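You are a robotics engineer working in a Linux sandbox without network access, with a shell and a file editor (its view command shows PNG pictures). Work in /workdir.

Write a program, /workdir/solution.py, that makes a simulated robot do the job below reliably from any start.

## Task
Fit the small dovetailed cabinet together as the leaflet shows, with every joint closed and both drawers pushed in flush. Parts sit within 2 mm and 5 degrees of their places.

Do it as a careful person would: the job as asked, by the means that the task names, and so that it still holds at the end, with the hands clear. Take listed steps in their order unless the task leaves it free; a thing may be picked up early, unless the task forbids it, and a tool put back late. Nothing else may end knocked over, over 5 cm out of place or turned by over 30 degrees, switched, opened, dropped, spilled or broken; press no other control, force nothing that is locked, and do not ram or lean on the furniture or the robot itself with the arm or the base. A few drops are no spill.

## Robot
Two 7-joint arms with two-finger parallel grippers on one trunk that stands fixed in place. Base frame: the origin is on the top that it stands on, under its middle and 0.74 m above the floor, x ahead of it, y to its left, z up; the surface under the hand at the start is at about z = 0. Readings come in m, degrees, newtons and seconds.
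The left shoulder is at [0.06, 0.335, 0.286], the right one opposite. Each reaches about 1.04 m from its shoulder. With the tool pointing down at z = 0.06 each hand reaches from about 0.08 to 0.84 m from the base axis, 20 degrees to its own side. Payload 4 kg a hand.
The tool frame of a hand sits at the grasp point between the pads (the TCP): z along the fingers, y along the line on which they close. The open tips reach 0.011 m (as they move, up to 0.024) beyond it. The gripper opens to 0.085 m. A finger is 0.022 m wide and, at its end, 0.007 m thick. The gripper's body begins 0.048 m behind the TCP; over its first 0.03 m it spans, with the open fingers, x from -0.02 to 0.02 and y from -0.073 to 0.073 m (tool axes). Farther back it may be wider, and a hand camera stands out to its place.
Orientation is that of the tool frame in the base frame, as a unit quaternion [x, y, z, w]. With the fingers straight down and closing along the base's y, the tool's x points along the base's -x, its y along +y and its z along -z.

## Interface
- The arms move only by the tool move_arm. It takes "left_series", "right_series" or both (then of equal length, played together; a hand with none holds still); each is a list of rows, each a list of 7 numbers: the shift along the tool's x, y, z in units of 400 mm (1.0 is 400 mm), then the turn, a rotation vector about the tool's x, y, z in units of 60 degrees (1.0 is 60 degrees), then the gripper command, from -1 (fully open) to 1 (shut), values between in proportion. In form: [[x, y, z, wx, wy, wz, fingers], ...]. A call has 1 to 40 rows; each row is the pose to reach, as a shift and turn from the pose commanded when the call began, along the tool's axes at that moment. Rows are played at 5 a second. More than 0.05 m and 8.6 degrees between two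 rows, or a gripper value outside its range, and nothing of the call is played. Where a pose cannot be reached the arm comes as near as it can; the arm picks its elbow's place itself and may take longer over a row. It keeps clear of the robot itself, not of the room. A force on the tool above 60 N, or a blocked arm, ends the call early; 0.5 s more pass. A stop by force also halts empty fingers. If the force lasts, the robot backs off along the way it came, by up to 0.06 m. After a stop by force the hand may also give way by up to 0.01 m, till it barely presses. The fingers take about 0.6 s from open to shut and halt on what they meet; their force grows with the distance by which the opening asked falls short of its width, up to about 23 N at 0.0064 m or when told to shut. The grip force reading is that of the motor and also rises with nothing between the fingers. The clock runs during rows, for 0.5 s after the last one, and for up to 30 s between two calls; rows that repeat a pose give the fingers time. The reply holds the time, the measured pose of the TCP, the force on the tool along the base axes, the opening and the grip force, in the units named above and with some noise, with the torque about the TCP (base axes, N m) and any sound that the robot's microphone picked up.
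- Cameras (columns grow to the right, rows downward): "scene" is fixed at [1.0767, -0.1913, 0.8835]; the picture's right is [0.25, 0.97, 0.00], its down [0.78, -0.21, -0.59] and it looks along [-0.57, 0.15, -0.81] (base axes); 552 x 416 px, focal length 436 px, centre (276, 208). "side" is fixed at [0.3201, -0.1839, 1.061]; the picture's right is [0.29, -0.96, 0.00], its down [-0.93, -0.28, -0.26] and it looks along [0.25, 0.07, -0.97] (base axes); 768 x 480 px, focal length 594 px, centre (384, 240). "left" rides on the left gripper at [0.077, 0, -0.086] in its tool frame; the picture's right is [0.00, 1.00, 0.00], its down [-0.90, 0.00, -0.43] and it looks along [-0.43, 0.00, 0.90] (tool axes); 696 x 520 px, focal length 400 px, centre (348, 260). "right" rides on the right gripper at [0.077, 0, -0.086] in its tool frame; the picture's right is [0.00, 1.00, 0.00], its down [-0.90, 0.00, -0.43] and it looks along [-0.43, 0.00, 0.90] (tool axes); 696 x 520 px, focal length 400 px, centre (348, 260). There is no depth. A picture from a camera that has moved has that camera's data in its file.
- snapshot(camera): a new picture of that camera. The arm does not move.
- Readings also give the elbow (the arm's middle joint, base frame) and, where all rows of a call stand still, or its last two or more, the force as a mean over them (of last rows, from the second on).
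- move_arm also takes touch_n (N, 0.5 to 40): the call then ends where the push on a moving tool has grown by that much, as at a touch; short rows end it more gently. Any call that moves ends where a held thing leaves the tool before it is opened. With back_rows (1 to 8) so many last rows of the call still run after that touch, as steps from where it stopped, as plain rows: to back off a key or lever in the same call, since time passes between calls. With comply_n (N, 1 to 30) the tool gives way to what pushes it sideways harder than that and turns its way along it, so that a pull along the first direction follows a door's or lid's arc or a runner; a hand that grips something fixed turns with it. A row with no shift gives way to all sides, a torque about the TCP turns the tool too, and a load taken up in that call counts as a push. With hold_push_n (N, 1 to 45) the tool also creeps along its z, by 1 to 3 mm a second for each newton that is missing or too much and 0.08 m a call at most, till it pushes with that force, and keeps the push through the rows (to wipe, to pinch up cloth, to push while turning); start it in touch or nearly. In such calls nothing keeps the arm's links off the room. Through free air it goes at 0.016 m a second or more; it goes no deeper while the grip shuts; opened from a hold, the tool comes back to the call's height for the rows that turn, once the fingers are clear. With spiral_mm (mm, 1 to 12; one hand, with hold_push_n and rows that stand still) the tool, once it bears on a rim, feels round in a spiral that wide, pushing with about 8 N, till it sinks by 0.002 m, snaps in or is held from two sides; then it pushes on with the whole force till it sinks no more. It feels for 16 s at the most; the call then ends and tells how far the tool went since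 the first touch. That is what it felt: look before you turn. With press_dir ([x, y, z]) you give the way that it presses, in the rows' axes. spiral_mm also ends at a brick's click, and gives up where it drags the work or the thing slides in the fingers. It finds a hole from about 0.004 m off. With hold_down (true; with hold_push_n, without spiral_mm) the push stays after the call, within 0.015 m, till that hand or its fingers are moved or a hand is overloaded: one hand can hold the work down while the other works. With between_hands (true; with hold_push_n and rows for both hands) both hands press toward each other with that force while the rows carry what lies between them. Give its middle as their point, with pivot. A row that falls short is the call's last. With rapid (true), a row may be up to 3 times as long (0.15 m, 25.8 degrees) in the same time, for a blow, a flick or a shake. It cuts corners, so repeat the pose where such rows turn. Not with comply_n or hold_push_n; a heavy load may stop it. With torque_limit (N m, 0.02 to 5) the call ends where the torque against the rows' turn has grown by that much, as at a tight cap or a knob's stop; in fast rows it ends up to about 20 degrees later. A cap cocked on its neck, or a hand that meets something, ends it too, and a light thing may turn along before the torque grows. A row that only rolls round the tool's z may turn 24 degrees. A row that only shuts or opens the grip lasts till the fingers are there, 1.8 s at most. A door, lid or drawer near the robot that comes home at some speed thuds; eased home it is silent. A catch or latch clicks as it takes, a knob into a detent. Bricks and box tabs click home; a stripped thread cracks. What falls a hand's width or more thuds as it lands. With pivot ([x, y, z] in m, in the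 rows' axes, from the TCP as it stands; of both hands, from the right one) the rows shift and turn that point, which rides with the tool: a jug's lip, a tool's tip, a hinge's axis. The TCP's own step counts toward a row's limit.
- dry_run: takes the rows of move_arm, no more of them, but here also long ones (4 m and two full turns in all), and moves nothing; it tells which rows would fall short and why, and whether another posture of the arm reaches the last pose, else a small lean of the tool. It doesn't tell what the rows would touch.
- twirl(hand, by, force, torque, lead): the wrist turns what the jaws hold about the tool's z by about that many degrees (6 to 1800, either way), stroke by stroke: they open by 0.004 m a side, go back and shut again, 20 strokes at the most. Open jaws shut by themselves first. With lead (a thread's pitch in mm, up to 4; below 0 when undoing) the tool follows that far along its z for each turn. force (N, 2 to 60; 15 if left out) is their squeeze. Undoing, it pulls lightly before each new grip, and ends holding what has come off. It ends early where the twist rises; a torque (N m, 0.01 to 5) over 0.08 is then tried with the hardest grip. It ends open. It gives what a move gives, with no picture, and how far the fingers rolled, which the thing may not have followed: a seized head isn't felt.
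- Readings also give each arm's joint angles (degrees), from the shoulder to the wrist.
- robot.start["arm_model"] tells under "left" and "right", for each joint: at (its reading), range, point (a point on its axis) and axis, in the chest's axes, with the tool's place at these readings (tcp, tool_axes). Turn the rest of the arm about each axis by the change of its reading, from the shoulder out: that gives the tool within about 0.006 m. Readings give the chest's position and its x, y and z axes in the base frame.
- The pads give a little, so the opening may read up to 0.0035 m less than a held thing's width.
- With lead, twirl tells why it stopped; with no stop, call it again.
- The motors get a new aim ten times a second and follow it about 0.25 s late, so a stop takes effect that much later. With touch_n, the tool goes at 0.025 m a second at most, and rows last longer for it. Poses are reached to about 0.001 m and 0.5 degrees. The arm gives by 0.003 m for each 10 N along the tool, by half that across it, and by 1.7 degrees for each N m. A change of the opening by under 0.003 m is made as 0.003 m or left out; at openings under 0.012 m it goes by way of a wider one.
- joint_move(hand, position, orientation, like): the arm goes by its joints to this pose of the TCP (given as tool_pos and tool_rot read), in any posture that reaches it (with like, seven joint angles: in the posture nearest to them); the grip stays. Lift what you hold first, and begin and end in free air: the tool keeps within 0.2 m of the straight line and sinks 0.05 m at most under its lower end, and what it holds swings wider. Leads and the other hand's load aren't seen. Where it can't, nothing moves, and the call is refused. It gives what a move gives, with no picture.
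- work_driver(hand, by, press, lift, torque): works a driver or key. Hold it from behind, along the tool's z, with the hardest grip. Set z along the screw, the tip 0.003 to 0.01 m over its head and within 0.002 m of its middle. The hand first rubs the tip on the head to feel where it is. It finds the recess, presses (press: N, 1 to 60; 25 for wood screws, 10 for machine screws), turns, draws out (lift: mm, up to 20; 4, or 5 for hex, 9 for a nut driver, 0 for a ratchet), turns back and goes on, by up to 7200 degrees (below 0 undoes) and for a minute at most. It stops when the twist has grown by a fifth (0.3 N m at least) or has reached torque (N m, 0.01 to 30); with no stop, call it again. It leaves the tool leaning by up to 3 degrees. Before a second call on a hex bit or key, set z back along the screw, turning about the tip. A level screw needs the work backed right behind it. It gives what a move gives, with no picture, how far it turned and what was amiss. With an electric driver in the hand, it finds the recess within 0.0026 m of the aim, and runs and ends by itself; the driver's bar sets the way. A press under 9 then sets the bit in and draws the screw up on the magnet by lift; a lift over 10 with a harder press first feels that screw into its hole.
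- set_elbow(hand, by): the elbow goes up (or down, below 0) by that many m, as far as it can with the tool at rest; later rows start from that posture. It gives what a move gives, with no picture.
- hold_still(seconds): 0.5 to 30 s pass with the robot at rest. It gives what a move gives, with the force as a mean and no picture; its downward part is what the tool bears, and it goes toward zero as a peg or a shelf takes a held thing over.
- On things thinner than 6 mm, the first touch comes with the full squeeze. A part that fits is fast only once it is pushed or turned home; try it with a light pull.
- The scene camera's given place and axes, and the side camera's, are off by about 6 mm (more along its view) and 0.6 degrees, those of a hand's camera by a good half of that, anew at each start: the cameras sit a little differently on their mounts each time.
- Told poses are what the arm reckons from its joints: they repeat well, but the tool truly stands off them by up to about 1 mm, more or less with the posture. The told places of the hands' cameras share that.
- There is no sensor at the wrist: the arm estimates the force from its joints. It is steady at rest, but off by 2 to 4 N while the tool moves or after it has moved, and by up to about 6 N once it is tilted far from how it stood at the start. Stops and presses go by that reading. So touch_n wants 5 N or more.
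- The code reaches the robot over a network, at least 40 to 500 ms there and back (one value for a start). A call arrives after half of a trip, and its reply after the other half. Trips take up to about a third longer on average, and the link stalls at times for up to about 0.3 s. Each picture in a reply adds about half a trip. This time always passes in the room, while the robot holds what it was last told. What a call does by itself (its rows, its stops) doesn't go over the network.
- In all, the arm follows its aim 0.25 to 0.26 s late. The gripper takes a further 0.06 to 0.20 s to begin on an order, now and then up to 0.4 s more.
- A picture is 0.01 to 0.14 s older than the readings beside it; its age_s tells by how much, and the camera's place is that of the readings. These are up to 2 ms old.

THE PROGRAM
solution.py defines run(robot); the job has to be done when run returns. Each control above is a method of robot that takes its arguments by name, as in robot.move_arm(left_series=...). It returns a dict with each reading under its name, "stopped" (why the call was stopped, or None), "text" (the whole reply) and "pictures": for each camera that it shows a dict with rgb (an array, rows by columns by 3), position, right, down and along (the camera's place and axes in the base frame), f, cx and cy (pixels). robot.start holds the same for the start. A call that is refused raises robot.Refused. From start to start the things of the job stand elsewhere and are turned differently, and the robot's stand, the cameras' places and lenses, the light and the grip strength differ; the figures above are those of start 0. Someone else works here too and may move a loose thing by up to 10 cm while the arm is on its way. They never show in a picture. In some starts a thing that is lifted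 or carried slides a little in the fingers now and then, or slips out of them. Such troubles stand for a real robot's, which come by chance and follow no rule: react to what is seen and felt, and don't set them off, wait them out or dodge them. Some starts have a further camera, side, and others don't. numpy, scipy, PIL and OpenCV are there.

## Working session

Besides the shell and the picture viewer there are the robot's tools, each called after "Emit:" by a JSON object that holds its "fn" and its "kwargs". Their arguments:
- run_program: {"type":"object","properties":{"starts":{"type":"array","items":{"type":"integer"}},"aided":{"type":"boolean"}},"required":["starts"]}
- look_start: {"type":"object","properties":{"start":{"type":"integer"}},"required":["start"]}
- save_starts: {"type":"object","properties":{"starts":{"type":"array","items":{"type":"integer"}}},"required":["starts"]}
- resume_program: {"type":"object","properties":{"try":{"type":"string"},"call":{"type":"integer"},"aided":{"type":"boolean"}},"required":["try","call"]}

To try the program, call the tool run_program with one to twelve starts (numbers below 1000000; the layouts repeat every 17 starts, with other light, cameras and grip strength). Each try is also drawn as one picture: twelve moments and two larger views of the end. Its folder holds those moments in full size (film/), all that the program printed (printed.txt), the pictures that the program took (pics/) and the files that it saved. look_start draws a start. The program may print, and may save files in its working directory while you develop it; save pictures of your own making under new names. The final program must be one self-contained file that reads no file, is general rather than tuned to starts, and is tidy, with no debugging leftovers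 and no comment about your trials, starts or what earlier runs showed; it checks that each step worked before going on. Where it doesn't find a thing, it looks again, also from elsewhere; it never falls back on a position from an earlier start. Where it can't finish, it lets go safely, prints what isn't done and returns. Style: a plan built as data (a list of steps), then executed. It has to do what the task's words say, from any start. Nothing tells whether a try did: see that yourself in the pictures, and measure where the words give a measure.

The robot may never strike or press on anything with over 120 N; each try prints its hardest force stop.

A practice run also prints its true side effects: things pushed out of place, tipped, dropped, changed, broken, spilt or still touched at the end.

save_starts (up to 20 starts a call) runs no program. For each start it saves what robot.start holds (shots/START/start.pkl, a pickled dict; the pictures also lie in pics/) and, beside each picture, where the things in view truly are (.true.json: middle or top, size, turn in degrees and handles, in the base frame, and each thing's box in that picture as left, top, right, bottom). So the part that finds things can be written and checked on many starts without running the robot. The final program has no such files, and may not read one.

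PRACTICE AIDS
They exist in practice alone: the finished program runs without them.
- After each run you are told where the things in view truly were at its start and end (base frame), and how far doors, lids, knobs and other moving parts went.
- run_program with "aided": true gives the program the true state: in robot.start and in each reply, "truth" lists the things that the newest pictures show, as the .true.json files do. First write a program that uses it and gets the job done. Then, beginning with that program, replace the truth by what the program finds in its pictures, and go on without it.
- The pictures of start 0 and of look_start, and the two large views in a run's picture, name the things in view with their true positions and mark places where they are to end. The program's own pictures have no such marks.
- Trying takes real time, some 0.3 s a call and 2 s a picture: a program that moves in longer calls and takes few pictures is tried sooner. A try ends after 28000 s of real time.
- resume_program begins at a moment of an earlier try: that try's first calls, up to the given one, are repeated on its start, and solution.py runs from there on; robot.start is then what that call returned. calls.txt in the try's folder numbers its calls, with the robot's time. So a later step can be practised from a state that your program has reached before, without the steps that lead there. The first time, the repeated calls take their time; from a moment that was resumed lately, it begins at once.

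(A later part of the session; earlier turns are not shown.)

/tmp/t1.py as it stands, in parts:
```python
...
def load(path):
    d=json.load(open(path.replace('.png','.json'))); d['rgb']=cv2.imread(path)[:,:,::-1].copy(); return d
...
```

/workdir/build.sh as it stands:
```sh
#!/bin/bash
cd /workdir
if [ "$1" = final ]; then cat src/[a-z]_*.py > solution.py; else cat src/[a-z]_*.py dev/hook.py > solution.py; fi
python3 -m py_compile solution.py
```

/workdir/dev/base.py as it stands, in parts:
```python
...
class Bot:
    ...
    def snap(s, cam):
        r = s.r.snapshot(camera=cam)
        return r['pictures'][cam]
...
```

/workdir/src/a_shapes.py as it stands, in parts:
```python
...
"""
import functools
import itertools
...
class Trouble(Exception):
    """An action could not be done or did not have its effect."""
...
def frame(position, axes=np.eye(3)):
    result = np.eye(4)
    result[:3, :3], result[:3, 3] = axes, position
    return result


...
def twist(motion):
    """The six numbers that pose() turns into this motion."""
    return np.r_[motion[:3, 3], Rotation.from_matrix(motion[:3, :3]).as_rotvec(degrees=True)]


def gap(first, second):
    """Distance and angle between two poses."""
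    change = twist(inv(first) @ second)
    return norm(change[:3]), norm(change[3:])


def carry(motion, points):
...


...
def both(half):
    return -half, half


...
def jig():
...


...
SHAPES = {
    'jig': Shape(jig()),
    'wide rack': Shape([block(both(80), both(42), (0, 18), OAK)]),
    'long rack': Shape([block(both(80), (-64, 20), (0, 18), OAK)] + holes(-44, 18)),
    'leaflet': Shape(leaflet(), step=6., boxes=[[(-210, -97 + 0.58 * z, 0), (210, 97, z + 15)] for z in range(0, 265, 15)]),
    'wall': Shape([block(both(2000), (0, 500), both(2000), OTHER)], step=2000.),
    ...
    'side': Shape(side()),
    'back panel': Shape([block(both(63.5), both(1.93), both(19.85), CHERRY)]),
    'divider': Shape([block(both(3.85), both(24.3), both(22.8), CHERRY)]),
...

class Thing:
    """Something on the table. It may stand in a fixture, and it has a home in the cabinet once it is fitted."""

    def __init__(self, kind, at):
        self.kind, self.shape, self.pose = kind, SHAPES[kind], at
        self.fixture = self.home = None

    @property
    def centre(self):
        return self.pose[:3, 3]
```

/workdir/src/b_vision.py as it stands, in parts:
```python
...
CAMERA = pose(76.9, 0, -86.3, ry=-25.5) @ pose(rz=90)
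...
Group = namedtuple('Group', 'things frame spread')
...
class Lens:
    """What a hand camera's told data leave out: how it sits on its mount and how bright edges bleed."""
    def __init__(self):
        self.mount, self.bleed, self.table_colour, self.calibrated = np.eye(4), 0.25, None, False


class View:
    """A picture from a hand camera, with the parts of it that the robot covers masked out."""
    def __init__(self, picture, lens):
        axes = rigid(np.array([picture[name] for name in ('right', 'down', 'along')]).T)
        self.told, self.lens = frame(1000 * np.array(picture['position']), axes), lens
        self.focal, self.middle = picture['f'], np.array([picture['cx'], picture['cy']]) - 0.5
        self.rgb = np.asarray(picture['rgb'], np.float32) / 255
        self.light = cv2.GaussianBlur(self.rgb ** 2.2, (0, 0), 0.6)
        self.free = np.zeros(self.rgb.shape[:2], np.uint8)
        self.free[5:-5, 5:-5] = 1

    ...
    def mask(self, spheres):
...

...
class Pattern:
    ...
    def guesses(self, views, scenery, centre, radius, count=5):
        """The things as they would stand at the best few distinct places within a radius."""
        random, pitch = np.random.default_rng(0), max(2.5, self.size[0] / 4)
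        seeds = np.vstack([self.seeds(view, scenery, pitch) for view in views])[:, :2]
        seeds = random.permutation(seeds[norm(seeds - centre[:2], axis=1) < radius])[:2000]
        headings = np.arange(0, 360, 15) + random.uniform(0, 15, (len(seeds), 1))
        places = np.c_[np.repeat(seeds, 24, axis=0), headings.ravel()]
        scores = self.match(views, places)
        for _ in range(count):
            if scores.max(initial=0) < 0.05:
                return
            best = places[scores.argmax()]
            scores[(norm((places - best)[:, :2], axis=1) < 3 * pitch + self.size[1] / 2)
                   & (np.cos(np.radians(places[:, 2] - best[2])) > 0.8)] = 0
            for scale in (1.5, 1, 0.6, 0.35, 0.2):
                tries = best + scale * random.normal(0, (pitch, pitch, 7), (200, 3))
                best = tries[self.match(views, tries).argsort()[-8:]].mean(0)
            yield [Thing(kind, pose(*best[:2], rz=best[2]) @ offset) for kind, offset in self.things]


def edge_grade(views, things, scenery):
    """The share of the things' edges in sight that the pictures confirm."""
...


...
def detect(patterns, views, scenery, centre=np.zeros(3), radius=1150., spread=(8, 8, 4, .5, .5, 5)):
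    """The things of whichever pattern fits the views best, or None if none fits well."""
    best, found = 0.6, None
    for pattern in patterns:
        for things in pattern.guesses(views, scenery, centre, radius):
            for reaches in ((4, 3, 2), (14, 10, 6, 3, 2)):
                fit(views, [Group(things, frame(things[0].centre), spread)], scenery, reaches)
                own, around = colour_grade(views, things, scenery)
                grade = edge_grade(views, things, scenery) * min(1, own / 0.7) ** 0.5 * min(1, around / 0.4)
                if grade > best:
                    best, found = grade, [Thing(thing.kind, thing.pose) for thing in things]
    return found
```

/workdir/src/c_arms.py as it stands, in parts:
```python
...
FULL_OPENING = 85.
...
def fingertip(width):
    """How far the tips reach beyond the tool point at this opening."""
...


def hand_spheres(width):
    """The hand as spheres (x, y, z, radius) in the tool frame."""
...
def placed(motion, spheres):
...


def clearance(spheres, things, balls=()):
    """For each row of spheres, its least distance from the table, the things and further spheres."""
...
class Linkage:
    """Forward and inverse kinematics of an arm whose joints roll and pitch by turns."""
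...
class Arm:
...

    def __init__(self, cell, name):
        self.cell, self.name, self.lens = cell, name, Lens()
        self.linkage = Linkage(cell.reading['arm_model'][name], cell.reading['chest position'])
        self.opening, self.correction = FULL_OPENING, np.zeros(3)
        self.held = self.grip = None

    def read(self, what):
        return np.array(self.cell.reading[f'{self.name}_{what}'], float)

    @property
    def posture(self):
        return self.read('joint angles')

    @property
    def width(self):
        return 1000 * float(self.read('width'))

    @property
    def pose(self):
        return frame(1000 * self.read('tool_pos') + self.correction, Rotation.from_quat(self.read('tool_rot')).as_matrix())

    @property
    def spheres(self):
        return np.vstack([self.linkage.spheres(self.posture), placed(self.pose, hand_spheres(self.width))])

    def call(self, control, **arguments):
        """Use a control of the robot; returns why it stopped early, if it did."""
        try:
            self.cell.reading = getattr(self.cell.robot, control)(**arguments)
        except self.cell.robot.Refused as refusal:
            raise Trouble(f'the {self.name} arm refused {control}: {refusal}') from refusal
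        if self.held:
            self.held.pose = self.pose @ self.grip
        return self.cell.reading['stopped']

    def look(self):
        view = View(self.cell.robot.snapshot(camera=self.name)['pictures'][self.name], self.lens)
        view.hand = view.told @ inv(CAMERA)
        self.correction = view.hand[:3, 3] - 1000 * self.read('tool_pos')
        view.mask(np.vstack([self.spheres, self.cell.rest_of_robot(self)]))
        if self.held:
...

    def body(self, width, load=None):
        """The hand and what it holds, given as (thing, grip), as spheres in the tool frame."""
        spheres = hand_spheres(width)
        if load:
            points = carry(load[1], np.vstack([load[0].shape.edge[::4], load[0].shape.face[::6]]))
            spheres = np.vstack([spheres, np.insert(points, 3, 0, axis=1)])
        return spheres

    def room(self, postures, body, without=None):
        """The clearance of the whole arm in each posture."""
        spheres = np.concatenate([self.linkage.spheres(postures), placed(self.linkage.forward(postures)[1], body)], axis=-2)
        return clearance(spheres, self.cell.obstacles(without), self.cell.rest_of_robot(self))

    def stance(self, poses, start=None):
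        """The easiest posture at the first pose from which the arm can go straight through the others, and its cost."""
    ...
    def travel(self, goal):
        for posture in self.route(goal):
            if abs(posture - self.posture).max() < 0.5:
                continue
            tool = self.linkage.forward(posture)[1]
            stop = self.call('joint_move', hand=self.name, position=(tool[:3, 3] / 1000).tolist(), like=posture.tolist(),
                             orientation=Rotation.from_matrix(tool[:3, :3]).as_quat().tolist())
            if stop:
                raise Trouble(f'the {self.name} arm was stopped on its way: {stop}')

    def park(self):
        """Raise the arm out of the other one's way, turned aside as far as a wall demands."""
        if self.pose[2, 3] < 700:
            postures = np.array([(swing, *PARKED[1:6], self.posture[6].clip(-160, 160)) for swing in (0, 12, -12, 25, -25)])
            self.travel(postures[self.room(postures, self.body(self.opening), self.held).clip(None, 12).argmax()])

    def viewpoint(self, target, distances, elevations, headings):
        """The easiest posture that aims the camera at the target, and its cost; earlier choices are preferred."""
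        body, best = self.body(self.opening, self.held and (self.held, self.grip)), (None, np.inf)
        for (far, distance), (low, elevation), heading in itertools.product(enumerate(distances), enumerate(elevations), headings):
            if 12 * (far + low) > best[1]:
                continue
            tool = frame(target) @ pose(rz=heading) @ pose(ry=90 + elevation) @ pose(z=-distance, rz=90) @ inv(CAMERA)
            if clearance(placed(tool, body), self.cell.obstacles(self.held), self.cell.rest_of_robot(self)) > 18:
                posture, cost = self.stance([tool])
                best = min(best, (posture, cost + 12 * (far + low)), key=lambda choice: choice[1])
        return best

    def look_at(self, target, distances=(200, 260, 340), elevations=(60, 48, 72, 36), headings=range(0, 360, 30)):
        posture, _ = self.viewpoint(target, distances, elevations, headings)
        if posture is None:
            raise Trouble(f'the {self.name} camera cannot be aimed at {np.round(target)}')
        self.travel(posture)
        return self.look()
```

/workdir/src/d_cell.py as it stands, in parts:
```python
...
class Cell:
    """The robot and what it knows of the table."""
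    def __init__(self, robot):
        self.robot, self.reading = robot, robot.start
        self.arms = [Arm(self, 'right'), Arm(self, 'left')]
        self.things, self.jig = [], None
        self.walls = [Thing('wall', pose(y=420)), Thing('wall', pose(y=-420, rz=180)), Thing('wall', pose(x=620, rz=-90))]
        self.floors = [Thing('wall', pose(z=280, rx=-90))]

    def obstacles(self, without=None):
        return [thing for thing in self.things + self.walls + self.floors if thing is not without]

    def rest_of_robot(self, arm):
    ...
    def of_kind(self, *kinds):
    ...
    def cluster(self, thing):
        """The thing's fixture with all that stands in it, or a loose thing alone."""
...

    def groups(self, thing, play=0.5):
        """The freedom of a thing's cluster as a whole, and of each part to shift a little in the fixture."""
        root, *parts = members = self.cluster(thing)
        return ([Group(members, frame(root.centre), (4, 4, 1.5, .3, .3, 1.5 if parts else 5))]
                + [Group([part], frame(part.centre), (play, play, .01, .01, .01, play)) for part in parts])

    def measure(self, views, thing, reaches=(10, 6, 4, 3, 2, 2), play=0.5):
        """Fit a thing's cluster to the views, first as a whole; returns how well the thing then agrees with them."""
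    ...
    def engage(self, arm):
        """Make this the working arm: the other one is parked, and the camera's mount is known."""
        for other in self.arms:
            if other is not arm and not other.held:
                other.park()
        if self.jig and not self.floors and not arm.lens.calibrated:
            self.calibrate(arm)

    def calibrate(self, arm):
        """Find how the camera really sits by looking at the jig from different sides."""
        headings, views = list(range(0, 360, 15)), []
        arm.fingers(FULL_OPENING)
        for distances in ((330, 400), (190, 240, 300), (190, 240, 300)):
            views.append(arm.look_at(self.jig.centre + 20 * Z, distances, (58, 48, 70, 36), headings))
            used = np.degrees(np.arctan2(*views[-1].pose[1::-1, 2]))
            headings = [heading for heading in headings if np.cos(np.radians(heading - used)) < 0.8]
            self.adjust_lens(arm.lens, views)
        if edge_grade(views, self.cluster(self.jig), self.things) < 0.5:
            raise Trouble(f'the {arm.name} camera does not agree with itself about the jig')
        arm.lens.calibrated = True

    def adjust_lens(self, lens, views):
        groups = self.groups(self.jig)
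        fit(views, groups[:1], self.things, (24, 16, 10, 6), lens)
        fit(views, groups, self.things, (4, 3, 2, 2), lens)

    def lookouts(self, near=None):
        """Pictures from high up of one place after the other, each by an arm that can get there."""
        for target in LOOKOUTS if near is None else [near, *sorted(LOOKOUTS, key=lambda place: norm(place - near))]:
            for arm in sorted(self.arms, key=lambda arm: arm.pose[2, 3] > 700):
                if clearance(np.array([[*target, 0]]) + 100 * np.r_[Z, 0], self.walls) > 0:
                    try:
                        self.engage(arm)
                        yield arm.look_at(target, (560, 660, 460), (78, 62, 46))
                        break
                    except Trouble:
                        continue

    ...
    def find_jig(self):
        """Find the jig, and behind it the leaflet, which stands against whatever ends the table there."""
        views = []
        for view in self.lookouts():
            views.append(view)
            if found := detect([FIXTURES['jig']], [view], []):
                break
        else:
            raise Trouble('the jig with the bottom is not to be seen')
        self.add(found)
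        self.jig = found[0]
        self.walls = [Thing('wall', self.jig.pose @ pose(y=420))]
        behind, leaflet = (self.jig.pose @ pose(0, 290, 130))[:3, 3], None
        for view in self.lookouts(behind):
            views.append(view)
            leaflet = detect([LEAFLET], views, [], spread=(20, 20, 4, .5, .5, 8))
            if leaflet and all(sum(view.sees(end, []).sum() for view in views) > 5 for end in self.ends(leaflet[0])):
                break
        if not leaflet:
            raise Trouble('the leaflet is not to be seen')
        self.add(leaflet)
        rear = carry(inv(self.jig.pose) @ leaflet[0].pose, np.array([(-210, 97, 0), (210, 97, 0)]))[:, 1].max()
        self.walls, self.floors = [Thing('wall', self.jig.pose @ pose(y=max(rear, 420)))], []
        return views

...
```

View /workdir/pics/n.png

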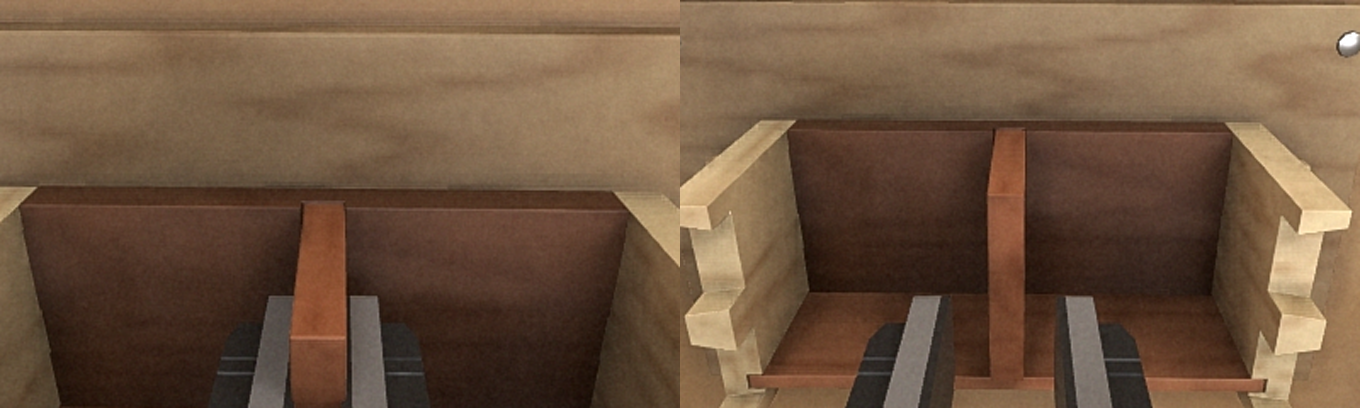

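```bash
cd /workdir && python3 - <<'EOF'
import json,glob,collections
z=collections.Counter()
for f in glob.glob('shots/*/pics/*scene*.true.json'):
    d=json.load(open(f))
    for t in (d if isinstance(d,list) else d.get('things',d)):
        if t['name']=='cabinet bottom': z[str(t.get('middle',t)[2])]+=1
print(z); print(t)
EOF
python3 - <<'EOF'
import re
p='/workdir/src/c_arms.py'; s=open(p).read()
old=s[s.index("    def __init__(self, cell, name):"):s.index("    def body(self, width, load=None):")]
new='''    def __init__(self, cell, name):
        self.cell, self.name, self.lens = cell, name, Lens()
        self.linkage = Linkage(cell.reading['arm_model'][name], cell.reading['chest position'])
        self.lens.origin = View(cell.reading['pictures'][name], self.lens).hand[:3, 3] - self.pose[:3, 3]
        self.aim, self.opening = self.pose, FULL_OPENING
        self.held = self.grip = None

    def read(self, what):
        return np.array(self.cell.reading[f'{self.name}_{what}'], float)

    @property
    def posture(self):
        return self.read('joint angles')

    @property
    def width(self):
        return 1000 * float(self.read('width'))

    @property
    def pose(self):
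        return frame(1000 * self.read('tool_pos'), Rotation.from_quat(self.read('tool_rot')).as_matrix())

    @property
    def parked(self):
        return self.pose[2, 3] > 700

    @property
    def spheres(self):
        return np.vstack([self.linkage.spheres(self.posture), placed(self.pose, hand_spheres(self.width))])

    def call(self, control, **arguments):
        """Use a control of the robot; returns why it stopped early, if it did."""
        try:
            self.cell.reading = getattr(self.cell.robot, control)(**arguments)
        except self.cell.robot.Refused as refusal:
            raise Trouble(f'the {self.name} arm refused {control}: {refusal}') from refusal
        if self.held:
            self.held.pose = self.pose @ self.grip
        return self.cell.reading['stopped']

    def look(self):
        view = View(self.cell.robot.snapshot(camera=self.name)['pictures'][self.name], self.lens)
        view.mask(np.vstack([self.spheres, self.cell.rest_of_robot(self)]))
        if self.held:
            self.held.pose = view.hand @ self.grip
        return view

    def line(self, goal, step=15., **options):
        """Move the tool straight to a pose, by about step in each row; returns why it stopped early, if it did."""
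        start, change = self.aim, twist(inv(self.aim) @ goal)
        count = int(np.ceil(max(norm(change[:3]), 3 * norm(change[3:])) / step).clip(1, 39))
        shares = np.minimum(np.arange(1, count + 2) / count, 1)
        rows = np.insert(np.outer(shares, change / np.repeat((400, 60), 3)), 6, 1 - 2 * self.opening / FULL_OPENING, axis=1)
        stop = self.call('move_arm', **{f'{self.name}_series': rows.tolist()}, **options)
        self.aim = goal
        if stop:
            done = twist(inv(start) @ self.pose) @ change / max(change @ change, 1e-6)
            self.aim = start @ pose(*np.clip(done, 0, 1) * change)
            if gap(self.aim, self.pose)[0] > 5:
                self.aim = self.pose
        return stop

    def fingers(self, opening):
        self.opening = float(np.clip(opening, 0, FULL_OPENING))
        self.line(self.aim)

'''
s=s.replace(old,new)
s=s.replace("""        return clearance(spheres, self.cell.obstacles(without), self.cell.rest_of_robot(self))""","""        return clearance(spheres, self.cell.obstacles(without) + [self.cell.floor], self.cell.rest_of_robot(self))""")
s=s.replace("""            if stop:
                raise Trouble(f'the {self.name} arm was stopped on its way: {stop}')""","""            self.aim = self.pose if stop else tool
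            if stop:
                raise Trouble(f'the {self.name} arm was stopped on its way: {stop}')""")
s=s.replace("if self.pose[2, 3] < 700:","if not self.parked:")
s=s.replace("""            if clearance(placed(tool, body), self.cell.obstacles(self.held), self.cell.rest_of_robot(self)) > 18:""","""            if clearance(placed(tool, body), self.cell.obstacles(self.held) + [self.cell.floor], self.cell.rest_of_robot(self)) > 15:""")
s=s.replace("""        self.travel(posture)
        return self.look()""","""        self.travel(posture)
        self.line(self.aim)
        return self.look()""")
open(p,'w').write(s)

p='/workdir/src/b_vision.py'; s=open(p).read()
s=s.replace("""        self.mount, self.bleed, self.table_colour, self.calibrated = np.eye(4), 0.25, None, False""","""        self.origin, self.mount, self.bleed = np.zeros(3), np.eye(4), 0.1
        self.table_colour, self.calibrated = None, False""")
s=s.replace("""        self.told, self.lens = frame(1000 * np.array(picture['position']), axes), lens
""","""        self.told, self.lens = frame(1000 * np.array(picture['position']) - lens.origin, axes), lens
        self.hand = self.told @ inv(CAMERA)
""")
s=s.replace("""                if grade > best:
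                    best, found = grade, [Thing(thing.kind, thing.pose) for thing in things]""","""                if grade > best and not any(other.surrounds(things[0].centre) for other in scenery):
                    best, found = grade, [copy.copy(thing) for thing in things]""")
s=s.replace("""            yield [Thing(kind, pose(*best[:2], rz=best[2]) @ offset) for kind, offset in self.things]""","""            yield [Thing(kind, pose(*best[:2], rz=best[2]) @ offset, offset) for kind, offset in self.things]""")
open(p,'w').write(s)

p='/workdir/src/a_shapes.py'; s=open(p).read()
s=s.replace("import functools","import copy\nimport functools")
old=s[s.index("class Thing:"):]
new='''class Thing:
    """Something on the table. Its rest is a pose in which it lies level, wherever that is.

    It may stand in a fixture, and it has a home in the cabinet once it is fitted.
    """

    def __init__(self, kind, at, rest=np.eye(4)):
        self.kind, self.shape, self.pose, self.rest = kind, SHAPES[kind], at, rest
        self.fixture = self.home = None

    @property
    def centre(self):
        return self.pose[:3, 3]

    def surrounds(self, point):
        local = carry(inv(self.pose), point)
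        return ((local > self.shape.boxes[:, 0].min(0) - 3) & (local < self.shape.boxes[:, 1].max(0) + 3)).all()

    def levelled(self):
        """Its pose without any error in height and tilt."""
        axes = (self.pose @ inv(self.rest))[:3, :3]
        heading = np.degrees(np.arctan2(axes[1, 0] - axes[0, 1], axes[0, 0] + axes[1, 1]))
        return frame((*self.centre[:2], self.rest[2, 3]), (pose(rz=heading) @ self.rest)[:3, :3])


'''
s=s.replace(old,new)
open(p,'w').write(s)

p='/workdir/src/d_cell.py'; s=open(p).read()
s=s.replace("""        self.floors = [Thing('wall', pose(z=280, rx=-90))]""","""        self.floor = Thing('wall', pose(z=280, rx=-90))""")
s=s.replace("self.things + self.walls + self.floors if","self.things + self.walls if")
s=s.replace("""        root, *parts = members = self.cluster(thing)
        return ([Group(members, frame(root.centre), (4, 4, 1.5, .3, .3, 1.5 if parts else 5))]""","""        root, *parts = members = self.cluster(thing)
        motion = root.levelled() @ inv(root.pose)
        for member in members:
            member.pose = motion @ member.pose
        return ([Group(members, frame(root.centre), (4, 4, height, height / 4, height / 4, 1.5 if parts else 5))]""")
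s=s.replace("def groups(self, thing, play=0.5):","def groups(self, thing, play=0.5, height=0.5):")
s=s.replace('''"""The freedom of a thing's cluster as a whole, and of each part''','''"""Level a thing's cluster. Returns its freedom as a whole, and that of each part''')
s=s.replace("if self.jig and not self.floors and not arm.lens.calibrated:","if self.of_kind('leaflet') and not arm.lens.calibrated:")
old=s[s.index("        headings, views = list(range(0, 360, 15)), []"):s.index("        if edge_grade(views, self.cluster(self.jig)")]
new='''        views, used = [], []
        arm.fingers(FULL_OPENING)
        for distances in ((330, 400), (190, 240, 300), (190, 240, 300)):
            for apart in (100, 70, 40, 0):
                headings = [heading for heading in range(0, 360, 15)
                            if all(abs((heading - other + 180) % 360 - 180) >= apart for other in used)]
                with contextlib.suppress(Trouble):
                    views.append(arm.look_at(self.jig.centre + 20 * Z, distances, (64, 54, 74, 42), headings))
                    used.append(np.degrees(np.arctan2(*views[-1].pose[1::-1, 2])))
                    self.adjust_lens(arm.lens, views)
                    break
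'''
s=s.replace(old,new)
s=s.replace("""        groups = self.groups(self.jig)
        fit(views, groups[:1], self.things, (24, 16, 10, 6), lens)
        fit(views, groups, self.things, (4, 3, 2, 2), lens)""","""        fit(views, self.groups(self.jig, height=0.02)[:1], self.things, (24, 16, 10, 6), lens)
        fit(views, self.groups(self.jig, height=0.02), self.things, (4, 3, 2, 2), lens)""")
s=s.replace("key=lambda arm: arm.pose[2, 3] > 700","key=lambda arm: arm.parked")
s=s.replace("""        self.walls, self.floors = [Thing('wall', self.jig.pose @ pose(y=max(rear, 420)))], []""","""        self.walls = [Thing('wall', self.jig.pose @ pose(y=max(rear, 420)))]
        self.floor = Thing('wall', pose(z=35, rx=-90))""")
open(p,'w').write(s)
p='/workdir/src/a_shapes.py'; s=open(p).read(); s=s.replace("import copy\n","import contextlib\nimport copy\n"); open(p,'w').write(s)
EOF
cat > src/e_job.py <<'EOF'
# -------------------------------------------------------------------------------- the job

Hold = namedtuple('Hold', 'axis width spots lean cost')
Hold.__doc__ = """Pads that close along a cabinet axis on one of some spots of a part, best at a lean about that axis."""

Joint = namedtuple('Joint', 'way gates entry hosts holds twins')
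Joint.__doc__ = """How a part goes in: its way, the offsets from home at which it is lined up by sight and those through
which it then goes by touch, the parts that take it, how it can be held, and the turns under which it stays the same."""


def above(*heights):
    return [pose(z=height) for height in heights]


def nose_up(depth, height, tilt):
    """A drawer whose rear lower edge is so deep in its opening and so high over the floor."""
    return pose(0, depth - 18, height - 19.5, rx=tilt) @ pose(0, -30, 19.5)


HALF_TURNS = [pose(), pose(rx=180), pose(ry=180), pose(rz=180)]
JOINTS = {
    'side': Joint(-Z, above(28, 13), above(0), ['bottom'],
                  [Hold(Y, 60, [(0, 0, 12)], 0, 0), Hold(X, 10, [(0, 0, 12)], 0, 25)], HALF_TURNS[:1]),
    'back panel': Joint(-Z, above(58, 43), above(0), ['side'],
                        [Hold(Y, 3.9, [(0, 0, 7), (25, 0, 7), (-25, 0, 7)], 0, 0)], HALF_TURNS),
    'divider': Joint(-Z, above(50, 7), above(0), ['bottom'], [Hold(X, 7.7, [(0, -3, 9)], 0, 0)], HALF_TURNS),
    'top': Joint(-Z, above(28, 13), above(0), ['side'],
                 [Hold(Y, 60, [(x, 0, 6) for x in (0, 20, -20, 40, -40)], 0, 0)], HALF_TURNS[:1]),
    'handle': Joint(-Z, above(24, 10), above(0), ['top'],
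                    [Hold(Y, 12.1, [(0, 0, 9)], 0, 0), Hold(X, 71.4, [(0, 0, 9)], 0, 15)], HALF_TURNS[::3]),
    'drawer': Joint(Y, [nose_up(-20, 6, 6), nose_up(-5, 1.8, 6)],
                    [nose_up(2.5, 1.8, 6), nose_up(2.5, -0.4, 6), nose_up(6, -0.3, 0), nose_up(25, 0.2, 0)], ['bottom'],
                    [Hold(X, 55, [(0, -14, 3), (0, -14, 10)], 30, 0)], HALF_TURNS[:1]),
}
PAD_DEPTH = 8.
HOVER = 65.
KNOB = np.array([0, -30.4, -2])

Grasp = namedtuple('Grasp', 'tool width cost')
Transfer = namedtuple('Transfer', 'cost arm part twin grip width opening posture')


def pointing_down(axis, lean):
    """Tool axes that close along an axis and lean about it."""
    approach = Rotation.from_rotvec(lean * abs(axis), degrees=True).apply(-Z)
    return np.array([np.cross(axis, approach), axis, approach]).T


def grasps(joint):
    """Tool poses about a part's centre in the cabinet's axes, the best first."""
    result = []
    for hold in joint.holds:
        for (rank, spot), lean, side_up in itertools.product(enumerate(hold.spots), range(-60, 61, 10), both(1)):
            tool = frame(spot, pointing_down(side_up * hold.axis, lean)) @ pose(z=PAD_DEPTH - fingertip(hold.width))
            blind = max(0, tool[:3, 0] @ joint.way) if abs(joint.way[2]) < 1 else 0
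            result.append(Grasp(tool, hold.width, hold.cost + 12 * rank + 0.8 * abs(lean - hold.lean) + 30 * blind))
    return sorted(result, key=lambda grasp: grasp.cost)


class Job:
    """The actions that the plan is made of."""

    def __init__(self, robot):
        self.cell = Cell(robot)

    def survey(self):
        self.cell.survey()
        self.cell.of_kind('bottom')[0].home = pose()

    def seat(self, kind, home, offset=np.eye(4)):
        """Where the part belongs, going by the parts that take it, or its pose at an offset from there."""
        hosts = [thing for thing in self.cell.of_kind(*JOINTS[kind].hosts) if thing.home is not None]
        bottom = self.cell.of_kind('bottom')[0].pose
        drawn, found = [], []
        for host in hosts:
            points = np.array([(host.home[0, 3], home[1, 3] + step, 0) for step in both(3)])
            drawn += list(points[:, :2] @ (1, 1j))
            found += list(carry(inv(bottom) @ host.pose @ inv(host.home), points)[:, :2] @ (1, 1j))
        turn = np.angle(np.vdot(drawn - np.mean(drawn), found - np.mean(found)))
        shift = np.mean(found) - np.mean(drawn) * np.exp(1j * turn)
        return (bottom @ pose(shift.real, shift.imag, rz=np.degrees(turn))
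                @ frame(home[:3, 3]) @ offset @ frame((0, 0, 0), home[:3, :3]))

    def placing(self, part, home, grip, width):
        """The tool's poses on the way in and away again, if the hand has room for them."""
        joint, others = JOINTS[part.kind], self.cell.obstacles(part)
        way = np.array([self.seat(part.kind, home, offset) for offset in joint.gates + joint.entry])
        tools = way @ inv(grip)
        away = np.array([tools[-1] @ pose(z=-back) for back in (0, 10, 25, HOVER)])
        strangers = [thing for thing in others if thing.fixture is not self.cell.jig and thing is not self.cell.jig]
        if (clearance(placed(tools, hand_spheres(width)), others).min() > 0.5
                and clearance(placed(away, hand_spheres(min(width + 10, FULL_OPENING))), others).min() > 0.5
                and clearance(placed(way, np.insert(part.shape.edge[::4], 3, 0, axis=1)), strangers).min() > 3):
            return [tools[0], tools[-1], away[-1]]

    def picking(self, arm, part, tool, width):
        """The widest useful opening with which the hand gets to a grasp, or None."""
        way = np.array([tool @ pose(z=-back) for back in (0, 6, 15, 30, HOVER)])
        robot = self.cell.rest_of_robot(arm)
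        if clearance(placed(tool, hand_spheres(width)), self.cell.obstacles(part), robot) > 0.8:
            for opening in np.minimum(width + np.array([20, 12, 7]), FULL_OPENING):
                if clearance(placed(way, hand_spheres(opening)), self.cell.obstacles(), robot).min() > 1.2:
                    return opening

    def transfer(self, parts, home):
        """The best way for one hand to take one of the parts straight to its home."""
        joint, best = JOINTS[parts[0].kind], None
        for arm in sorted(self.cell.arms, key=lambda arm: arm.parked):
            surcharge = 25 * arm.parked + 15 * (not arm.lens.calibrated)
            for grasp, part, twin in itertools.product(grasps(joint), parts, joint.twins):
                if best and grasp.cost + surcharge + 10 > best.cost:
                    break
                grip = inv(grasp.tool) @ frame((0, 0, 0), home[:3, :3])
                tool = part.pose @ twin @ inv(grip)
                if not (opening := self.picking(arm, part, tool, grasp.width)):
                    continue
                posture, cost = arm.stance([tool @ pose(z=-HOVER), tool, pose(z=HOVER) @ tool])
                if posture is None or not (way := self.placing(part, home, grip, grasp.width)):
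                    continue
                cost += grasp.cost + surcharge + arm.stance(way, posture)[1] + (grasp.width + 20 - opening) / 2
                if cost < (best.cost if best else np.inf):
                    best = Transfer(cost, arm, part, twin, grip, grasp.width, opening, posture)
        return best

    def pick(self, transfer):
        arm, part = transfer.arm, transfer.part
        part.pose, part.rest = part.pose @ transfer.twin, part.rest @ transfer.twin
        arm.fingers(transfer.opening)
        arm.travel(transfer.posture)
        if self.cell.measure([arm.look()], part) < 0.5:
            raise Trouble(f'the {part.kind} is not where it was seen')
        arm.line(part.pose @ inv(transfer.grip) @ pose(z=-40))
        if stop := arm.line(part.pose @ inv(transfer.grip), step=4, touch_n=9):
            raise Trouble(f'the hand met something beside the {part.kind}: {stop}')
        if self.cell.measure([arm.look()], part) < 0.5:
            raise Trouble(f'the {part.kind} is not where it was seen')
        if gap(arm.pose, part.pose @ inv(transfer.grip))[0] > 1.5:
            arm.line(part.pose @ inv(transfer.grip), step=4, touch_n=9)
        arm.fingers(0)
        if not transfer.width - 5 < arm.width < transfer.width + 2:
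            raise Trouble(f'the fingers did not close on the {part.kind}')
        offset = twist(inv(arm.pose) @ part.pose @ inv(transfer.grip))
        arm.held, arm.grip, part.fixture = part, pose(*offset * (1, 0, 1, 0, 1, 0)) @ transfer.grip, None
        if stop := arm.line(pose(z=HOVER) @ arm.aim, step=8):
            raise Trouble(f'the {part.kind} did not come up: {stop}')

    def observe(self, arm):
        """Measure the held part and the cabinet in one picture."""
        view, part = arm.look(), arm.held
        held = Group([part], view.hand, (1, .5, 1, .5, 1, .5))
        groups = self.cell.groups(self.cell.jig, play=0.2)
        fit([view], [held, groups[0]], self.cell.things, (8, 5, 3))
        fit([view], [held] + groups, self.cell.things, (3, 2, 2))
        arm.grip = inv(view.hand) @ part.pose
        return view

    def insert(self, arm, home):
        part, joint = arm.held, JOINTS[arm.held.kind]

        def tool(offset):
            return self.seat(part.kind, home, offset) @ inv(arm.grip)

        def shortfall():
            return twist(inv(self.seat(part.kind, home, joint.entry[-1]) @ inv(home)) @ part.pose @ inv(home))

        posture, _ = arm.stance([tool(joint.gates[0]), tool(joint.entry[-1])])
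        arm.travel(posture)
        self.observe(arm)
        arm.line(tool(joint.gates[0]))
        for attempt in range(6):
            arm.line(tool(joint.gates[1]), step=4, touch_n=9)
            self.observe(arm)
            arm.line(tool(joint.gates[1]))
            for offset in joint.entry:
                if arm.line(tool(offset), step=1.2, touch_n=9):
                    break
            left = -(part.centre - self.seat(part.kind, home, joint.entry[-1])[:3, 3]) @ self.cell.jig.pose[:3, :3] @ joint.way
            print('LEFT', left)
            if left < 1.5:
                break
            self.observe(arm)
        if joint.way[2]:
            arm.line(tool(pose(z=-3)), step=1)
            arm.line(tool(pose()), step=2)
        self.observe(arm)

    def release(self, arm, home):
        part = arm.held
        arm.held, part.fixture, part.home = None, self.cell.jig, home
        arm.fingers(arm.width + 12)
        arm.line(arm.aim @ pose(z=-HOVER), step=8)
        print('SEATED', part.kind, self.inspect([arm.look()], part))

    def inspect(self, views, part):
        """How far a fitted part is from its home, and how well the pictures show it there."""
        fit(views, self.cell.groups(part)[:1] + [Group([part], part.pose, (1, 2, 1, 1, 1, 1))], self.cell.things, (8, 6, 4, 3, 2, 2))
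        home = self.cell.of_kind('bottom')[0].pose @ frame(part.home[:3, 3])
        turn = frame((0, 0, 0), part.home[:3, :3])
        error, grade = twist(inv(home) @ part.pose @ inv(turn)), edge_grade(views, [part], self.cell.things)
        part.pose = home @ pose(*error * (1, 1, 0, 0, 0, 1)) @ turn
        fit(views, self.cell.groups(part, play=0.3), self.cell.things, (3, 2, 2))
        return error, grade

    def fit(self, kind, home):
        parts = [part for part in self.cell.of_kind(kind) if part.home is None]
        transfer = self.transfer(parts, home)
        self.cell.engage(transfer.arm)
        self.pick(transfer)
        self.insert(transfer.arm, home)
        self.release(transfer.arm, home)

    def push(self, home):
        """Push a drawer flush with the shut fingertips on its knob."""
        drawer = next(part for part in self.cell.of_kind('drawer') if part.home is not None and gap(part.home, home)[0] < 1)

        def proud():
            return -(inv(self.seat('drawer', home)) @ drawer.pose)[1, 3]

        def tool(finger, short):
            return self.seat('drawer', home, pose(y=-short)) @ finger

        choices = []
        for arm, lean, side_up in itertools.product(self.cell.arms, (10, 25, 40), both(1)):
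            axes = pointing_down(side_up * X, lean)
            finger = frame(KNOB, axes) @ pose(x=-11 * np.sign(axes[1, 0]), z=-fingertip(0))
            way = [tool(finger, proud() + 6) @ pose(z=-HOVER), tool(finger, proud() + 6), tool(finger, 0)]
            if clearance(placed(np.array(way), hand_spheres(0)), self.cell.obstacles(drawer)).min() > 3:
                posture, cost = arm.stance(way)
                choices.append((cost + 60 * arm.parked + 0.5 * lean + 60 * (axes[1, 0] > 0), arm, posture, finger))
        _, arm, posture, finger = min(choices, key=lambda choice: choice[0])
        self.cell.engage(arm)
        arm.fingers(0)
        arm.travel(posture)
        arm.line(tool(finger, proud() + 6), step=5, touch_n=9)
        slack = 0
        for attempt in range(5):
            short = 3 if proud() > 6 else 0.1
            arm.line(tool(finger, short - slack), step=1.5, touch_n=9)
            reached = -(inv(self.seat('drawer', home)) @ arm.pose @ inv(finger))[1, 3]
            drawer.pose = drawer.pose @ pose(y=max(0, proud() - reached - slack))
            arm.line(tool(finger, reached + 15) @ pose(z=-10), step=5)
            print('PUSHED', reached, self.inspect([arm.look()], drawer), proud())
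            if proud() < 0.7:
                break
            slack = proud() - reached
            arm.line(tool(finger, reached + 4), step=5)
        arm.line(arm.aim @ pose(z=-HOVER))


RIGHT_DRAWER, LEFT_DRAWER = pose(32, -12, 24.5), pose(-32, -12, 24.5)
PLAN = [
    ('find the jig and the parts', Job.survey, ()),
    ('fit the right side', Job.fit, ('side', pose(65.2, 0, 24.9))),
    ('fit the left side', Job.fit, ('side', pose(-65.2, 0, 24.9, ry=180))),
    ('fit the back panel', Job.fit, ('back panel', pose(0, 21.8, 24.85))),
    ('fit the divider', Job.fit, ('divider', pose(0, -5.7, 24.45))),
    ('fit the top', Job.fit, ('top', pose(0, 0, 49.8))),
    ('fit the handle', Job.fit, ('handle', pose(0, 0, 62.1))),
    ('set the right drawer in', Job.fit, ('drawer', RIGHT_DRAWER)),
    ('push the right drawer flush', Job.push, (RIGHT_DRAWER,)),
    ('set the left drawer in', Job.fit, ('drawer', LEFT_DRAWER)),
    ('push the left drawer flush', Job.push, (LEFT_DRAWER,)),
]


def run(robot):
    job = Job(robot)
    for name, action, arguments in PLAN:
        print('=====', name)
        action(job, *arguments)
EOF
cat > dev/hook.py <<'EOF'


# ======================= development hooks (not part of the final program)
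import os, time, pickle, sys, traceback, builtins
np.set_printoptions(suppress=True, precision=2, linewidth=250)
DEV = dict(n=0, cell=None, views=[], log=open('log.txt', 'w'), said=[], truth=None)
def print(*a):
    builtins.print(*a, file=DEV['log'], flush=True)
    if a and isinstance(a[0], str) and a[0][:1].isalpha() and not a[0][:3].isupper(): DEV['said'].append(' '.join(map(str, a))[:150])
def _wrap(owner, name, after=None, before=None):
    f = getattr(owner, name)
    def g(*a, **k):
        if before: before(*a, **k)
        r = f(*a, **k)
        if after: after(r, *a, **k)
        return r
    setattr(owner, name, g)
    for i, step in enumerate(PLAN):
        if step[1] is f: PLAN[i] = (step[0], g, *step[2:])
def _call(r, s, control, **a):
    DEV['n'] += 1; rd = s.cell.reading
    opts = {k: v for k, v in a.items() if k not in ('left_series', 'right_series', 'hand', 'position', 'orientation', 'like')}
    extra = [l for l in rd['text'].split('\n') if not l.startswith(('left', 'right', 'chest', 'clock', 'stopped', 'truth'))]
    print('  #%d' % DEV['n'], s.name[0], control[:5], opts or '', s.pose[:3, 3].round(1), ('q %s dq %.0f' % (s.posture.round(), abs(s.posture - a['like']).max())) if 'like' in a else 'F %s' % s.read('force'), 'w %.1f' % s.width, 't %.0f' % rd['clock'], ('STOP ' + r[:110]) if r else '', ('EXTRA ' + str(extra)[:200]) if extra else '')
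_wrap(Arm, 'call', _call)
def _look(v, s):
    DEV['n'] += 1; DEV['cell'] = s.cell; v.n = DEV['n']; DEV['last'] = v; v.arm = s.name
    v.before = [(t.kind, t.pose.copy(), t is s.held) for t in s.cell.things]
    print('  #%d' % DEV['n'], s.name[0], 'look', len(DEV['views']), v.hand[:3, 3] - s.pose[:3, 3])
_wrap(Arm, 'look', _look)
def _note(v, cell):
    DEV['views'].append(dict(n=v.n, arm=v.arm, told=v.told, focal=v.focal, middle=v.middle, free=np.packbits(v.free), mount=v.lens.mount, bleed=v.lens.bleed, table=v.lens.table_colour, before=v.before, after=[(t.kind, t.pose.copy(), t.home) for t in cell.things], truth=DEV['truth']))
def _before_call(s, control, **a):
    if DEV.get('last') is not None: _note(DEV['last'], s.cell); DEV['last'] = None
_wrap(Arm, 'call', None, _before_call)
_wrap(Arm, 'look', None, lambda s: _before_call(s, None))
_wrap(Cell, 'calibrate', lambda r, c, arm: print('LENS', arm.name, twist(arm.lens.mount), round(arm.lens.bleed, 2), 'jig', twist(c.jig.pose), 'bottom', twist(inv(c.jig.pose) @ c.cluster(c.jig)[1].pose)))
_wrap(Cell, 'survey', lambda r, c: print('FOUND', [(t.kind, t.centre.round().tolist(), round(twist(t.pose)[5])) for t in c.things if not t.fixture]))
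_wrap(Cell, 'measure', lambda r, c, v, t, *a, **k: print('     measure', t.kind, twist(t.pose), 'grade %.2f' % r))
_wrap(Job, 'transfer', lambda r, j, parts, home: print('TRANSFER', r and (round(r.cost), r.arm.name, r.part.kind, r.part.centre.round(), 'grip', twist(r.grip).round(), r.width, float(r.opening))))
def _obs(v, j, arm):
    b = j.cell.of_kind('bottom')[0].pose; p = arm.held; v = DEV['last']
    rel = inv(b) @ p.pose
    if rel[2, 2] < 0: rel = rel @ pose(ry=180)
    print('     observe rel', twist(rel), 'grip', twist(arm.grip)[:3], 'jig', twist(j.cell.jig.pose), 'grade %.2f %.2f' % (edge_grade([v], [p], j.cell.things), edge_grade([v], j.cell.cluster(j.cell.jig), j.cell.things)))
_wrap(Job, 'observe', _obs)
def _orient(j, kind, home):
    if kind != 'top' or 'truth' not in j.cell.robot.start: return
    top = j.cell.of_kind('top')[0]; tr = [t for t in j.cell.robot.start['truth'] if t['name'] == 'cabinet top'][0]
    if top.pose[:2, 0] @ [np.cos(np.radians(tr['yaw'])), np.sin(np.radians(tr['yaw']))] < 0: top.pose = top.pose @ pose(rz=180)
    arm = min(j.cell.arms, key=lambda a: a.parked); arm.fingers(85)
    for s in (1, -1):
        h = np.degrees(np.arctan2(s * top.pose[1, 1], s * top.pose[0, 1]))
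        try: print('NOTCH', s); j.cell.measure([arm.look_at(top.centre - s * 30 * top.pose[:3, 1], (190, 240), (42, 52, 32), [h, h + 25, h - 25])], top)
        except Trouble as e: print(e)
_wrap(Job, 'fit', None, _orient)
_run = run
def run(robot):
    t0 = time.time(); snap = robot.snapshot
    def snapshot(**k):
        r = snap(**k); DEV['truth'] = r.get('truth')
        if not DEV['views']: print('KEYS', list(r))
        return r
    try: robot.snapshot = snapshot
    except Exception: pass
    try: _run(robot)
    except Exception: print(traceback.format_exc()); DEV['said'][-1] = 'CRASH ' + traceback.format_exc()[-200:]
    if DEV.get('last') is not None: _note(DEV['last'], DEV['cell'])
    pickle.dump(DEV['views'], open('views.pkl', 'wb'))
    builtins.print('real %.0f cpu %.0f' % (time.time() - t0, time.process_time()), DEV['said'][-6:])
EOF
./build.sh && echo ok
```

```text
okTraceback (most recent call last):
  File "<stdin>", line 6, in <module>
KeyError: 2
```

Emit:
{"fn": "run_program", "kwargs": {"starts": [2,1,4,6], "aided": true}}

```text
start 2: the program ran to its end; ended at 356 s after 216 calls; force stops 0; side effects: none; picture: runs/012_start2/film.png
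truly, at the start (base frame, m): cabinet top middle [0.387, -0.19, 0.005], turned 30.0 degrees; cabinet side middle [0.215, 0.255, 0.036], turned 90.0 degrees; small drawer middle [0.171, -0.126, 0.02], turned -110.0 degrees; cabinet side middle [0.215, 0.145, 0.036], turned -90.0 degrees; small drawer middle [0.457, -0.307, 0.02], turned -17.0 degrees; divider middle [0.215, 0.2, 0.029], turned -90.0 degrees; back panel middle [0.367, 0.2, 0.028], turned -90.0 degrees; cabinet handle middle [0.276, 0.333, 0.015], turned -65.0 degrees; leaflet middle [0.607, -0.152, 0.133], turned -90.0 degrees; cabinet bottom middle [0.295, -0.03, 0.014], turned -90.0 degrees
truly, at the end (base frame, m): cabinet top middle [0.295, -0.029, 0.064], turned -90.0 degrees; cabinet side middle [0.295, 0.036, 0.039], turned 90.0 degrees; small drawer middle [0.171, -0.126, 0.02], turned -110.0 degrees; cabinet side middle [0.295, -0.094, 0.039], turned -90.0 degrees; small drawer middle [0.282, -0.062, 0.039], turned -90.0 degrees; divider middle [0.29, -0.029, 0.039], turned -90.0 degrees; back panel middle [0.317, -0.029, 0.039], turned -90.0 degrees; cabinet handle middle [0.295, -0.031, 0.084], turned -90.0 degrees; cabinet bottom middle [0.295, -0.029, 0.014], turned -90.0 degrees; leaflet middle [0.607, -0.152, 0.133], turned -90.0 degrees
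real 567 cpu 22 ['CRASH ine 1278, in g\n    r = f(*a, **k)\n  File "solution.py", line 1201, in fit\n    self.cell.engage(transfer.arm)\n                     ^^^^^^^^^^^^\nAttributeError: \'NoneType\' object has no attribute \'arm\'\n']

start 1: the program ran to its end; ended at 83 s after 44 calls; force stops 0; side effects: none; picture: runs/012_start1/film.png
truly, at the start (base frame, m): cabinet top middle [0.015, -0.149, 0.005], turned -123.0 degrees; cabinet side middle [0.115, 0.255, 0.036], turned 90.0 degrees; small drawer middle [0.384, -0.295, 0.02], turned 138.0 degrees; cabinet side middle [0.115, 0.145, 0.036], turned -90.0 degrees; small drawer middle [0.186, -0.167, 0.02], turned 70.0 degrees; divider middle [0.115, 0.2, 0.029], turned -90.0 degrees; back panel middle [0.267, 0.2, 0.028], turned -90.0 degrees; cabinet handle middle [0.222, 0.09, 0.015], turned -165.0 degrees; leaflet middle [0.499, 0.002, 0.133], turned -97.0 degrees; cabinet bottom middle [0.195, -0.03, 0.014], turned -90.0 degrees
truly, at the end (base frame, m): cabinet top middle [0.015, -0.149, 0.005], turned -123.0 degrees; cabinet side middle [0.115, 0.255, 0.036], turned 90.0 degrees; small drawer middle [0.384, -0.295, 0.02], turned 138.0 degrees; cabinet side middle [0.195, -0.095, 0.039], turned -90.0 degrees; small drawer middle [0.186, -0.167, 0.02], turned 70.0 degrees; divider middle [0.115, 0.2, 0.029], turned -90.0 degrees; back panel middle [0.267, 0.2, 0.028], turned -90.0 degrees; cabinet handle middle [0.222, 0.09, 0.015], turned -165.0 degrees; cabinet bottom middle [0.195, -0.03, 0.014], turned -90.0 degrees; leaflet middle [0.499, 0.002, 0.133], turned -97.0 degrees
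real 96 cpu 11 ['CRASH f.route(goal):\n                   ~~~~~~~~~~^^^^^^\n  File "solution.py", line 798, in route\n    raise Trouble(f\'the {self.name} arm has no free way\')\n<run_path>.Trouble: the right arm has no free way\n']

start 4: the program ran to its end; ended at 247 s after 130 calls; force stops 0; side effects: none; picture: runs/012_start4/film.png
truly, at the start (base frame, m): cabinet top middle [0.158, -0.051, 0.005], turned -112.0 degrees; cabinet side middle [0.215, 0.305, 0.036], turned 90.0 degrees; small drawer middle [0.431, 0.109, 0.02], turned 135.0 degrees; cabinet side middle [0.215, 0.195, 0.036], turned -90.0 degrees; small drawer middle [0.378, -0.169, 0.02], turned 71.0 degrees; divider middle [0.215, 0.25, 0.029], turned -90.0 degrees; back panel middle [0.367, 0.25, 0.028], turned -90.0 degrees; cabinet handle middle [0.221, 0.381, 0.015], turned 81.0 degrees; leaflet middle [0.623, -0.098, 0.133], turned -90.0 degrees; cabinet bottom middle [0.295, 0.02, 0.014], turned -90.0 degrees
truly, at the end (base frame, m): cabinet top middle [0.158, -0.051, 0.005], turned -112.0 degrees; cabinet side middle [0.295, 0.092, 0.039], turned 90.0 degrees; small drawer middle [0.431, 0.109, 0.02], turned 135.0 degrees; cabinet side middle [0.295, -0.045, 0.039], turned -90.0 degrees; small drawer middle [0.378, -0.169, 0.02], turned 71.0 degrees; divider middle [0.289, 0.02, 0.039], turned -90.0 degrees; back panel middle [0.317, 0.02, 0.039], turned -90.0 degrees; cabinet handle middle [0.221, 0.381, 0.015], turned 81.0 degrees; cabinet bottom middle [0.295, 0.02, 0.014], turned -90.0 degrees
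real 347 cpu 12 ['CRASH f.route(goal):\n                   ~~~~~~~~~~^^^^^^\n  File "solution.py", line 798, in route\n    raise Trouble(f\'the {self.name} arm has no free way\')\n<run_path>.Trouble: the right arm has no free way\n']

start 6: the program ran to its end; ended at 482 s after 271 calls; force stops 0; side effects: none; picture: runs/012_start6/film.png
truly, at the start (base frame, m): cabinet top middle [0.352, -0.079, 0.005], turned -160.0 degrees; cabinet side middle [0.215, 0.355, 0.036], turned 90.0 degrees; small drawer middle [0.085, -0.183, 0.02], turned -138.0 degrees; cabinet side middle [0.215, 0.245, 0.036], turned -90.0 degrees; small drawer middle [0.201, -0.214, 0.02], turned -178.0 degrees; divider middle [0.215, 0.3, 0.029], turned -90.0 degrees; back panel middle [0.367, 0.3, 0.028], turned -90.0 degrees; cabinet handle middle [0.177, 0.019, 0.015], turned -22.0 degrees; leaflet middle [0.581, 0.095, 0.133], turned -88.0 degrees; cabinet bottom middle [0.295, 0.07, 0.014], turned -90.0 degrees
truly, at the end (base frame, m): cabinet top middle [0.299, 0.072, 0.066], turned -90.0 degrees; cabinet side middle [0.297, 0.136, 0.04], turned 90.0 degrees; small drawer middle [0.085, -0.183, 0.02], turned -138.0 degrees; cabinet side middle [0.298, 0.006, 0.041], turned -90.0 degrees; small drawer middle [0.254, 0.039, 0.035], turned -90.0 degrees; divider middle [0.291, 0.071, 0.039], turned -90.0 degrees; back panel middle [0.319, 0.071, 0.039], turned -90.0 degrees; cabinet handle middle [0.316, 0.079, 0.075], turned -88.0 degrees; cabinet bottom middle [0.296, 0.071, 0.014], turned -90.0 degrees; leaflet middle [0.581, 0.095, 0.133], turned -88.0 degrees
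real 771 cpu 21 ['CRASH ine 1278, in g\n    r = f(*a, **k)\n  File "solution.py", line 1201, in fit\n    self.cell.engage(transfer.arm)\n                     ^^^^^^^^^^^^\nAttributeError: \'NoneType\' object has no attribute \'arm\'\n']
```

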